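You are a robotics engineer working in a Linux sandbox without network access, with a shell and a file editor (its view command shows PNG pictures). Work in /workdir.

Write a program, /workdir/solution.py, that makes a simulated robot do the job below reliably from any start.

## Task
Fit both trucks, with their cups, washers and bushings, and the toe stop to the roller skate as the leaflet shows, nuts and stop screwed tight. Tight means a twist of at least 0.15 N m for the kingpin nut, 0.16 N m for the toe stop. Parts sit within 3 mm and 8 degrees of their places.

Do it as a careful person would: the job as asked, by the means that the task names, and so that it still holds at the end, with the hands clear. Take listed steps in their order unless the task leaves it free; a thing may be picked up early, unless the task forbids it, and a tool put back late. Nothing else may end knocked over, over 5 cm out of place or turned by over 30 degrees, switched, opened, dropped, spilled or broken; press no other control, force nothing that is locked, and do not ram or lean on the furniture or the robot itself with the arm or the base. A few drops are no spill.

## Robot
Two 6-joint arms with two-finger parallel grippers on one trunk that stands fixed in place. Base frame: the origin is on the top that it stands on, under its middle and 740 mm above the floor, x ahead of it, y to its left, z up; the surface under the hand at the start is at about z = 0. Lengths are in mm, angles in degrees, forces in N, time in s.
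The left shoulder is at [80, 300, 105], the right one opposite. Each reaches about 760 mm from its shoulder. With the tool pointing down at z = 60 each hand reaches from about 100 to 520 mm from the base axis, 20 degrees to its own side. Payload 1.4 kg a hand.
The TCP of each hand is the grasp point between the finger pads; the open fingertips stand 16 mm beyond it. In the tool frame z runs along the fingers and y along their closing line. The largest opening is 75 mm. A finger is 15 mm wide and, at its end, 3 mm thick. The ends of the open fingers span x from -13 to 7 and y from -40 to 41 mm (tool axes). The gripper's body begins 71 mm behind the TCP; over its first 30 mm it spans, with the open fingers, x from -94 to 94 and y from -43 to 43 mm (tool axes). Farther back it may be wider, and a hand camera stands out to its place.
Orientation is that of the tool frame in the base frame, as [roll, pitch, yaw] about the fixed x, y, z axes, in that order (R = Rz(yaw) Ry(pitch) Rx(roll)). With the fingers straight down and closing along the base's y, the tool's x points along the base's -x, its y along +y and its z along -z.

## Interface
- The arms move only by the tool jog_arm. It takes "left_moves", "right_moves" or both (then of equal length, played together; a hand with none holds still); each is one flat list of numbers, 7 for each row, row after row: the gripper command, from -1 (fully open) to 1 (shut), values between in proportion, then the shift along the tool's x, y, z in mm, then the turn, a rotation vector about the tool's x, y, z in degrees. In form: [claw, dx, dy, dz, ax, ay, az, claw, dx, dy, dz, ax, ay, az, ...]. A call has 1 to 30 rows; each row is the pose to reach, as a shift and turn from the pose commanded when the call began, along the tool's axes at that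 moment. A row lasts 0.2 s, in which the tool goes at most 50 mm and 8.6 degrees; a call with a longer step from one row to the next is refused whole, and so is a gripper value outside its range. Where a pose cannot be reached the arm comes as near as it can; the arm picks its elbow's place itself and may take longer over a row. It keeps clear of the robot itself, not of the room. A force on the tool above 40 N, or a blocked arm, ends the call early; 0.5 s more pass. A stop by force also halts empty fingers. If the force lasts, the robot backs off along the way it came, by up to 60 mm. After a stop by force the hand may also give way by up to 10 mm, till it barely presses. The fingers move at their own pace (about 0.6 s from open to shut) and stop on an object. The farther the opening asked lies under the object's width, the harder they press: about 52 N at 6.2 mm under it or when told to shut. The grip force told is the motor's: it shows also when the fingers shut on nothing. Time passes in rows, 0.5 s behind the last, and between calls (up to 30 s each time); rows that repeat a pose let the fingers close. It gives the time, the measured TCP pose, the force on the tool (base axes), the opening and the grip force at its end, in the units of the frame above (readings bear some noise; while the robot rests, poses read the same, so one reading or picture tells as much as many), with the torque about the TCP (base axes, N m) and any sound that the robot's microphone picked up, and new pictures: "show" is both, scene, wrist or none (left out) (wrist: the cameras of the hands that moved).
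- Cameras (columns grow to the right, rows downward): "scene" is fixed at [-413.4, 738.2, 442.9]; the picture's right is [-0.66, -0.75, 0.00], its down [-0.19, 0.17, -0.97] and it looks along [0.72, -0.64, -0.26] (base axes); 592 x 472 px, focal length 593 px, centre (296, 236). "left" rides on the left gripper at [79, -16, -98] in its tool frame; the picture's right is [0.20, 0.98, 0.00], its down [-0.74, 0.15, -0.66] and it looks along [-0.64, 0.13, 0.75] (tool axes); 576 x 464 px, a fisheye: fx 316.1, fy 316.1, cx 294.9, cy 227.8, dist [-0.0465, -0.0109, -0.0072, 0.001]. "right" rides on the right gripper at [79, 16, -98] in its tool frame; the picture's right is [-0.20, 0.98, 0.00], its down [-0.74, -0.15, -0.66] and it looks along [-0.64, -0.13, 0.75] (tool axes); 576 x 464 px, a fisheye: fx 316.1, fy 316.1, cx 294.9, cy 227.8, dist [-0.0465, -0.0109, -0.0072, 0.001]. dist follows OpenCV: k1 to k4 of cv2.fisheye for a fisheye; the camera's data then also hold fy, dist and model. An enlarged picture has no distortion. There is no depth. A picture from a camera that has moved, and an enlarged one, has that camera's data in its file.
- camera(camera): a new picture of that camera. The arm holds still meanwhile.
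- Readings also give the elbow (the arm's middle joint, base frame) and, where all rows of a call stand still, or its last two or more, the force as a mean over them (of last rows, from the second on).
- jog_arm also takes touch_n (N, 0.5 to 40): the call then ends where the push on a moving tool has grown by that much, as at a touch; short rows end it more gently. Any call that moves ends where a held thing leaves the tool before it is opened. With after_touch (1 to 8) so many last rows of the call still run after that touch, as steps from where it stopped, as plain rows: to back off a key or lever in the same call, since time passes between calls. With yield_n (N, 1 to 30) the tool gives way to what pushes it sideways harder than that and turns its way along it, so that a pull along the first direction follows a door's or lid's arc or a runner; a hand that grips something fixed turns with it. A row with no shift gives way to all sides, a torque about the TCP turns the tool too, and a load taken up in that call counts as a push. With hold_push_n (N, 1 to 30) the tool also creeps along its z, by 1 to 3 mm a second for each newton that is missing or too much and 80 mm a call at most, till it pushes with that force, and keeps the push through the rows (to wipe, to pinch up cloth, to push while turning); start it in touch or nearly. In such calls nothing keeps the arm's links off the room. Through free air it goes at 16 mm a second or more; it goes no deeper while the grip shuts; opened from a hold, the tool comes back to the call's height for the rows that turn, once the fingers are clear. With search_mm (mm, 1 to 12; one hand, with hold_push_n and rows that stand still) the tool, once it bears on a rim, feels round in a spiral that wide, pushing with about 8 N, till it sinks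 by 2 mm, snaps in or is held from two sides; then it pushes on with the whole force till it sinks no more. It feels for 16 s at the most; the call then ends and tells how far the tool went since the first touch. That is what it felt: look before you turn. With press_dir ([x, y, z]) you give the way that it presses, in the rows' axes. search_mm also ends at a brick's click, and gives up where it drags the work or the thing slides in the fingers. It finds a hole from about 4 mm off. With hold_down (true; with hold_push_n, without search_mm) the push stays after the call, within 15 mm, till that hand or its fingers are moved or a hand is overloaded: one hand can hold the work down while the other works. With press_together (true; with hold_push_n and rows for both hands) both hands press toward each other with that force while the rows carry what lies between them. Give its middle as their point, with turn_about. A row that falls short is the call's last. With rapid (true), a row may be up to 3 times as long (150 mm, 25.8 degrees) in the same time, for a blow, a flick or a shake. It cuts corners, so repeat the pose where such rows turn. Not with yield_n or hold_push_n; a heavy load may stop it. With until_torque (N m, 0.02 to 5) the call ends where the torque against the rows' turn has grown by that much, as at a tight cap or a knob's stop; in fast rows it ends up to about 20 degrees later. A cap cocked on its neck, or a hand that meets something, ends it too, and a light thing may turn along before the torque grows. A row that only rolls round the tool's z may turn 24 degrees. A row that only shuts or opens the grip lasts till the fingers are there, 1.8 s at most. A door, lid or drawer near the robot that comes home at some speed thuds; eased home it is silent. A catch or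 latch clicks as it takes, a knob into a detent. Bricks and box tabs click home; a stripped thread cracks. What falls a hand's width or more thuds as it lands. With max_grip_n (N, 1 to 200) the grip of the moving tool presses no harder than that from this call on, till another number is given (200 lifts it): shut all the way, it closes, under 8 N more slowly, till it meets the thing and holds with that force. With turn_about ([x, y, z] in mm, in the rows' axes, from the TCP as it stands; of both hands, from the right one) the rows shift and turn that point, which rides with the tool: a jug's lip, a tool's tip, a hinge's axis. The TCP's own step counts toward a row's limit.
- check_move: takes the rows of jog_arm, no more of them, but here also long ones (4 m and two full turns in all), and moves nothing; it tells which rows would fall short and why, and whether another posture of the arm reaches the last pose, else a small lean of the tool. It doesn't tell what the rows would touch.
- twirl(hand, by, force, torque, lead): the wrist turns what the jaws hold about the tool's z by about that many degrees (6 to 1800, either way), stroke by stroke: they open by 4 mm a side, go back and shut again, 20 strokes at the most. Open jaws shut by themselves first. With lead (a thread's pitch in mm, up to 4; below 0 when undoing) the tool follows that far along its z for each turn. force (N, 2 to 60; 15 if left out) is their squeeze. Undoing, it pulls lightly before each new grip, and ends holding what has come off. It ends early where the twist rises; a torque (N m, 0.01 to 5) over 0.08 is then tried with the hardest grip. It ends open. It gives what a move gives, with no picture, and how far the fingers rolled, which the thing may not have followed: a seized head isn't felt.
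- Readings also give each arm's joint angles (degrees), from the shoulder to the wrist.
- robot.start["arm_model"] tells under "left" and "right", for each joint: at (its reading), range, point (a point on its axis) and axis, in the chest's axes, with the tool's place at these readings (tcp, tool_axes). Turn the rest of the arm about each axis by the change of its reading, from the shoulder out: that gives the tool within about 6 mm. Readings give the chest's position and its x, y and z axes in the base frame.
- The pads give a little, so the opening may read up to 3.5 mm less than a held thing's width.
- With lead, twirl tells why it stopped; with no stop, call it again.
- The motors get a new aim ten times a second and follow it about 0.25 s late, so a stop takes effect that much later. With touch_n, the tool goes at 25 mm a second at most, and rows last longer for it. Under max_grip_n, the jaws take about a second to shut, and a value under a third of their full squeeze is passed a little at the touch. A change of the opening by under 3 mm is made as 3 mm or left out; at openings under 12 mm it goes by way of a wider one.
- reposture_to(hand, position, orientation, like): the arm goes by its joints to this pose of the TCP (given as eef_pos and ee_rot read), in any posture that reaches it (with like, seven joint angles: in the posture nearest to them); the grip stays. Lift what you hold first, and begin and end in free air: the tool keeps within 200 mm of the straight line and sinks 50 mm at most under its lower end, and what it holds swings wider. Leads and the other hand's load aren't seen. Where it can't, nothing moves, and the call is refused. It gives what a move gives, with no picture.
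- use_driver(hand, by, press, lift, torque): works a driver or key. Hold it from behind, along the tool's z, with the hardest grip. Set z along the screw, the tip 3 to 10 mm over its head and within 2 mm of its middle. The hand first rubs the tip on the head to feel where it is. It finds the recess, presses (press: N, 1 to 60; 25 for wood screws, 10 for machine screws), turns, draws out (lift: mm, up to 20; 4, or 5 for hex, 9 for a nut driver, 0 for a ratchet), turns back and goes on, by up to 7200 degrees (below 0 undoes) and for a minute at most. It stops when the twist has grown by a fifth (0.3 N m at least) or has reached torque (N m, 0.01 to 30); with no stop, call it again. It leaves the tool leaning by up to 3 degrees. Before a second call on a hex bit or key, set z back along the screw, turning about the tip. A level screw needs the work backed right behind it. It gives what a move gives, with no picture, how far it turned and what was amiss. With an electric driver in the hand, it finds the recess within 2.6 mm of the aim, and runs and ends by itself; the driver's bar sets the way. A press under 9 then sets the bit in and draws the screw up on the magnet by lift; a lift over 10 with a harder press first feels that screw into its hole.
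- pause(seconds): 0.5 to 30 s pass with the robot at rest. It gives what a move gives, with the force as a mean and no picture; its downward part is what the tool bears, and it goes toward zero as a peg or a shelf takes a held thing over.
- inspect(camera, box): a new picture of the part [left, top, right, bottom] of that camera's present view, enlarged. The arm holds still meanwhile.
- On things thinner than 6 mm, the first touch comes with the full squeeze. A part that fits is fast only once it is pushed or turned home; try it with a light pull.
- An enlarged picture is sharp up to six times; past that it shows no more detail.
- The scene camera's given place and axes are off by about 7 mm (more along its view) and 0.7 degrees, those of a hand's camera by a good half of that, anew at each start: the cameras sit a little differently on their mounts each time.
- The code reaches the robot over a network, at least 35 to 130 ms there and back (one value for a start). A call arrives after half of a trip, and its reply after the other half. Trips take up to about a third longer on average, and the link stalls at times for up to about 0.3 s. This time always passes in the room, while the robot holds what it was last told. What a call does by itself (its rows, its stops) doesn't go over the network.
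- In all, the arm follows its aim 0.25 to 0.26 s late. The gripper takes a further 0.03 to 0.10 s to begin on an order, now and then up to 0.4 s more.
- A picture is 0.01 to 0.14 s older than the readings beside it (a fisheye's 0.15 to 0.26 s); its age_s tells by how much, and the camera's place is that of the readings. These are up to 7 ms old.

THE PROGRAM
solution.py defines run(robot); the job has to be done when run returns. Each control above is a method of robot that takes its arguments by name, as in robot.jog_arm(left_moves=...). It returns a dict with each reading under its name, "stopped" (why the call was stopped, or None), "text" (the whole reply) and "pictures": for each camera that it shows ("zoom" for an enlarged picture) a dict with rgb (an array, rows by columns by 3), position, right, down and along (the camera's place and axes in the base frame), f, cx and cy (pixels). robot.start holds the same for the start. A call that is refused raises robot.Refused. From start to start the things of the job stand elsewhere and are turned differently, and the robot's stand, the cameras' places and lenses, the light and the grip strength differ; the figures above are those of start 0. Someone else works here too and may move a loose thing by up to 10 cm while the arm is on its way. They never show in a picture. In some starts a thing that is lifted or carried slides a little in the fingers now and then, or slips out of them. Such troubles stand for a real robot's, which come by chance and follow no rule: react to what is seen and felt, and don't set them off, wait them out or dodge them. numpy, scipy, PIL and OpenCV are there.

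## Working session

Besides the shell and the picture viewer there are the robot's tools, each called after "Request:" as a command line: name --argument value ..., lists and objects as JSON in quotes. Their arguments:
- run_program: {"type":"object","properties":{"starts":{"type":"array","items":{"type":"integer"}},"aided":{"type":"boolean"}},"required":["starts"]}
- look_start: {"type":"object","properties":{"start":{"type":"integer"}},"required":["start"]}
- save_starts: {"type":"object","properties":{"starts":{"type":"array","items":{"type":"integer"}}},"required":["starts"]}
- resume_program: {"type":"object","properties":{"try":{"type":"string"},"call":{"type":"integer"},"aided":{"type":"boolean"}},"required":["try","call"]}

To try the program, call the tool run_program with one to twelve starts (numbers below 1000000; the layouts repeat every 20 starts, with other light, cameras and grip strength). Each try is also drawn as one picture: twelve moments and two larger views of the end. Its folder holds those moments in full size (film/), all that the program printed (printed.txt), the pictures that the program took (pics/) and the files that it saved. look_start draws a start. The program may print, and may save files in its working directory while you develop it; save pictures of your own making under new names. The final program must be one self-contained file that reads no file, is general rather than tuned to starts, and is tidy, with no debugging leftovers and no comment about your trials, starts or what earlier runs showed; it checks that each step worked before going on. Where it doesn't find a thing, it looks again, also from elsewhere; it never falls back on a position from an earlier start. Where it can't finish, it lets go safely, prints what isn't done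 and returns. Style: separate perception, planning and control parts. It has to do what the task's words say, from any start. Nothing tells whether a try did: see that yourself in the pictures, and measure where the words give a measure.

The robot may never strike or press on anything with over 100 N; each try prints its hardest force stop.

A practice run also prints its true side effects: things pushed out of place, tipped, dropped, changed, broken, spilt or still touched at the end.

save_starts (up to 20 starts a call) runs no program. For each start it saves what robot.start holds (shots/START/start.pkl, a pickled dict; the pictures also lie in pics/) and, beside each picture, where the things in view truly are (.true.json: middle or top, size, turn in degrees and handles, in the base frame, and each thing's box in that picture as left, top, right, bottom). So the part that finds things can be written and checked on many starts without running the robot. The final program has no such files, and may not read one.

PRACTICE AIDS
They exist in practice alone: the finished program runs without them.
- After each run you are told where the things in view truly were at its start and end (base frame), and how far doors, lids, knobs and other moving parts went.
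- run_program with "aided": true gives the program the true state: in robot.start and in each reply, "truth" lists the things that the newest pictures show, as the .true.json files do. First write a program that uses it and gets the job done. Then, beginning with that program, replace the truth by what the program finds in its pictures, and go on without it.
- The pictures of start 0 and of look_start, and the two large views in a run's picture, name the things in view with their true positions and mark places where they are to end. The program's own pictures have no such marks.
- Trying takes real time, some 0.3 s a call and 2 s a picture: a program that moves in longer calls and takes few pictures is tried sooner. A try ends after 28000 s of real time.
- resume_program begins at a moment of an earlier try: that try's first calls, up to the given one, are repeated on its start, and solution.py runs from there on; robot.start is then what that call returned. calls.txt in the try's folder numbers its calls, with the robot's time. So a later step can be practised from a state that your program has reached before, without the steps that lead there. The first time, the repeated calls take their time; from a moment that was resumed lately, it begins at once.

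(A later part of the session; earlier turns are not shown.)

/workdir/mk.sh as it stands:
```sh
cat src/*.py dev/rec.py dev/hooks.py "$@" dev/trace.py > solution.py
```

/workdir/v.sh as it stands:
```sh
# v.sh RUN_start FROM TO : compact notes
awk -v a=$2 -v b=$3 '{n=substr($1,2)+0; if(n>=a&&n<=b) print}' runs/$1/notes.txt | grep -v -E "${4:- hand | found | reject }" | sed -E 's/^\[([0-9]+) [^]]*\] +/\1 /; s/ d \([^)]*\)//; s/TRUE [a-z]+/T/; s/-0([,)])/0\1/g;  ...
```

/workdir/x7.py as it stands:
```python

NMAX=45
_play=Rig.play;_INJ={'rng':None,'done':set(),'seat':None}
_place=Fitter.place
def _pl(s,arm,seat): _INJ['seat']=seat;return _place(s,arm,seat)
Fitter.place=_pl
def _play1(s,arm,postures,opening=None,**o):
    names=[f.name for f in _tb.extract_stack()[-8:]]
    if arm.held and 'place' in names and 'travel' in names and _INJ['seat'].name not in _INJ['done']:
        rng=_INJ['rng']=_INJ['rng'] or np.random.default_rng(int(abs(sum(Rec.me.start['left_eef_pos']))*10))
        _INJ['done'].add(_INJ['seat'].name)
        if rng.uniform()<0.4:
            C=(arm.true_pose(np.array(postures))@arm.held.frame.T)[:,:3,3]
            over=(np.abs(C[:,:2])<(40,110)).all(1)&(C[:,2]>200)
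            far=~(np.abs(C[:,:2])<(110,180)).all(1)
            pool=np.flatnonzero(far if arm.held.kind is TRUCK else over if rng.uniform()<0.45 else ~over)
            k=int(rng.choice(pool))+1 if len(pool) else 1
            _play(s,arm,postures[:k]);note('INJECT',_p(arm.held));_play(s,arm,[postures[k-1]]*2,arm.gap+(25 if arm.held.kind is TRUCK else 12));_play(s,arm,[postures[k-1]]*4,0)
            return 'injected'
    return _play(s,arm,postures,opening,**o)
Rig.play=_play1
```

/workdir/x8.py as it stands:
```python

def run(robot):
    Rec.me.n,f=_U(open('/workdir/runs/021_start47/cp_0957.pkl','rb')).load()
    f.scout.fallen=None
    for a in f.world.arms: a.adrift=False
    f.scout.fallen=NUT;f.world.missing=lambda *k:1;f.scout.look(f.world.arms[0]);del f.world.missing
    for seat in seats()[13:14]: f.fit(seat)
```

Request:
resume_program --try "021_start47" --call 957 --aided true

```text
start 47: the program ran to its end; ended at 1373 s after 1 calls; force stops 0; side effects: none; picture: runs/022_start47/film.png
truly, at the start (base frame, mm): pivot cup middle [251.0, 269.0, 20.0], turned 79.0 degrees; cushion washer middle [223.0, 363.0, 23.0], turned -90.0 degrees; yellow bushing middle [239.0, 308.0, 18.0], turned 112.0 degrees; skate truck middle [371.0, 423.0, 26.0], turned 83.0 degrees; yellow bushing middle [291.0, 472.0, 10.0], turned -16.0 degrees; cushion washer middle [223.0, 418.0, 23.0], turned -90.0 degrees; pivot cup middle [191.0, -68.0, 20.0], turned 32.0 degrees; cushion washer middle [223.0, -127.0, 23.0], turned -90.0 degrees; yellow bushing middle [169.0, 41.0, 10.0], turned 80.0 degrees; skate truck middle [391.0, -176.0, 26.0], turned -87.0 degrees; yellow bushing middle [478.0, -120.0, 6.0], turned -107.0 degrees; cushion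 washer middle [223.0, -182.0, 23.0], turned -90.0 degrees; kingpin nut middle [175.0, 96.0, 10.0], turned -81.0 degrees; toe stop middle [280.0, -139.0, 31.0], turned 135.0 degrees; left wheel of the rear truck middle [426.0, 421.0, 39.0], turned to -1.0 degrees (shut 0.0, open 360.0); right wheel of the front truck middle [446.0, -180.0, 39.0], turned to -7.5 degrees (shut 0.0, open 360.0)
truly, at the end (base frame, mm): pivot cup middle [318.0, 193.0, 211.0], turned 106.0 degrees; cushion washer middle [318.0, 89.0, 208.0], turned -92.0 degrees; skate truck middle [318.0, 170.0, 223.0], turned 88.0 degrees; yellow bushing middle [318.0, 90.0, 215.0], turned -156.0 degrees; pivot cup middle [317.0, 53.0, 211.0], turned 28.0 degrees; yellow bushing middle [319.0, 89.0, 232.0], turned 116.0 degrees; skate truck middle [318.0, 76.0, 223.0], turned -91.0 degrees; yellow bushing middle [318.0, 157.0, 232.0], turned -83.0 degrees; cushion washer middle [317.0, 89.0, 240.0], turned -141.0 degrees; kingpin nut middle [318.0, 157.0, 246.0], turned 50.0 degrees; toe stop middle [280.0, -139.0, 31.0], turned 135.0 degrees; right wheel of the rear truck middle [263.0, 183.0, 233.0], turned to 0.3 degrees (shut 0.0, open 360.0); left wheel of the rear truck middle [373.0, 179.0, 233.0], turned to -25.7 degrees (shut 0.0, open 360.0); left wheel of the front truck middle [263.0, 66.0, 233.0], turned to -8.7 degrees (shut 0.0, open 360.0); right wheel of the front truck middle [373.0, 64.0, 233.0], turned to -8.0 degrees (shut 0.0, open 360.0); roller skate middle [318.0, 116.0, 132.0], turned -90.0 degrees
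truly, parts that move: left wheel of the rear truck turns from 0 (shut) to 360 (open) degrees: -1 at the start, -25.7 to 1.4 on the way, -25.7 at the end; right wheel of the front truck turns from 0 (shut) to 360 (open) degrees: -7.5 at the start, -8.1 to -7.4 on the way, -8 at the end; left wheel of the front truck turns from 0 (shut) to 360 (open) degrees: -7.4 at the start, -8.7 to -7.4 on the way, -8.7 at the end; right wheel of the rear truck turns from 0 (shut) to 360 (open) degrees: -1 at the start, -1 to 1.5 on the way, 0.3 at the end
```

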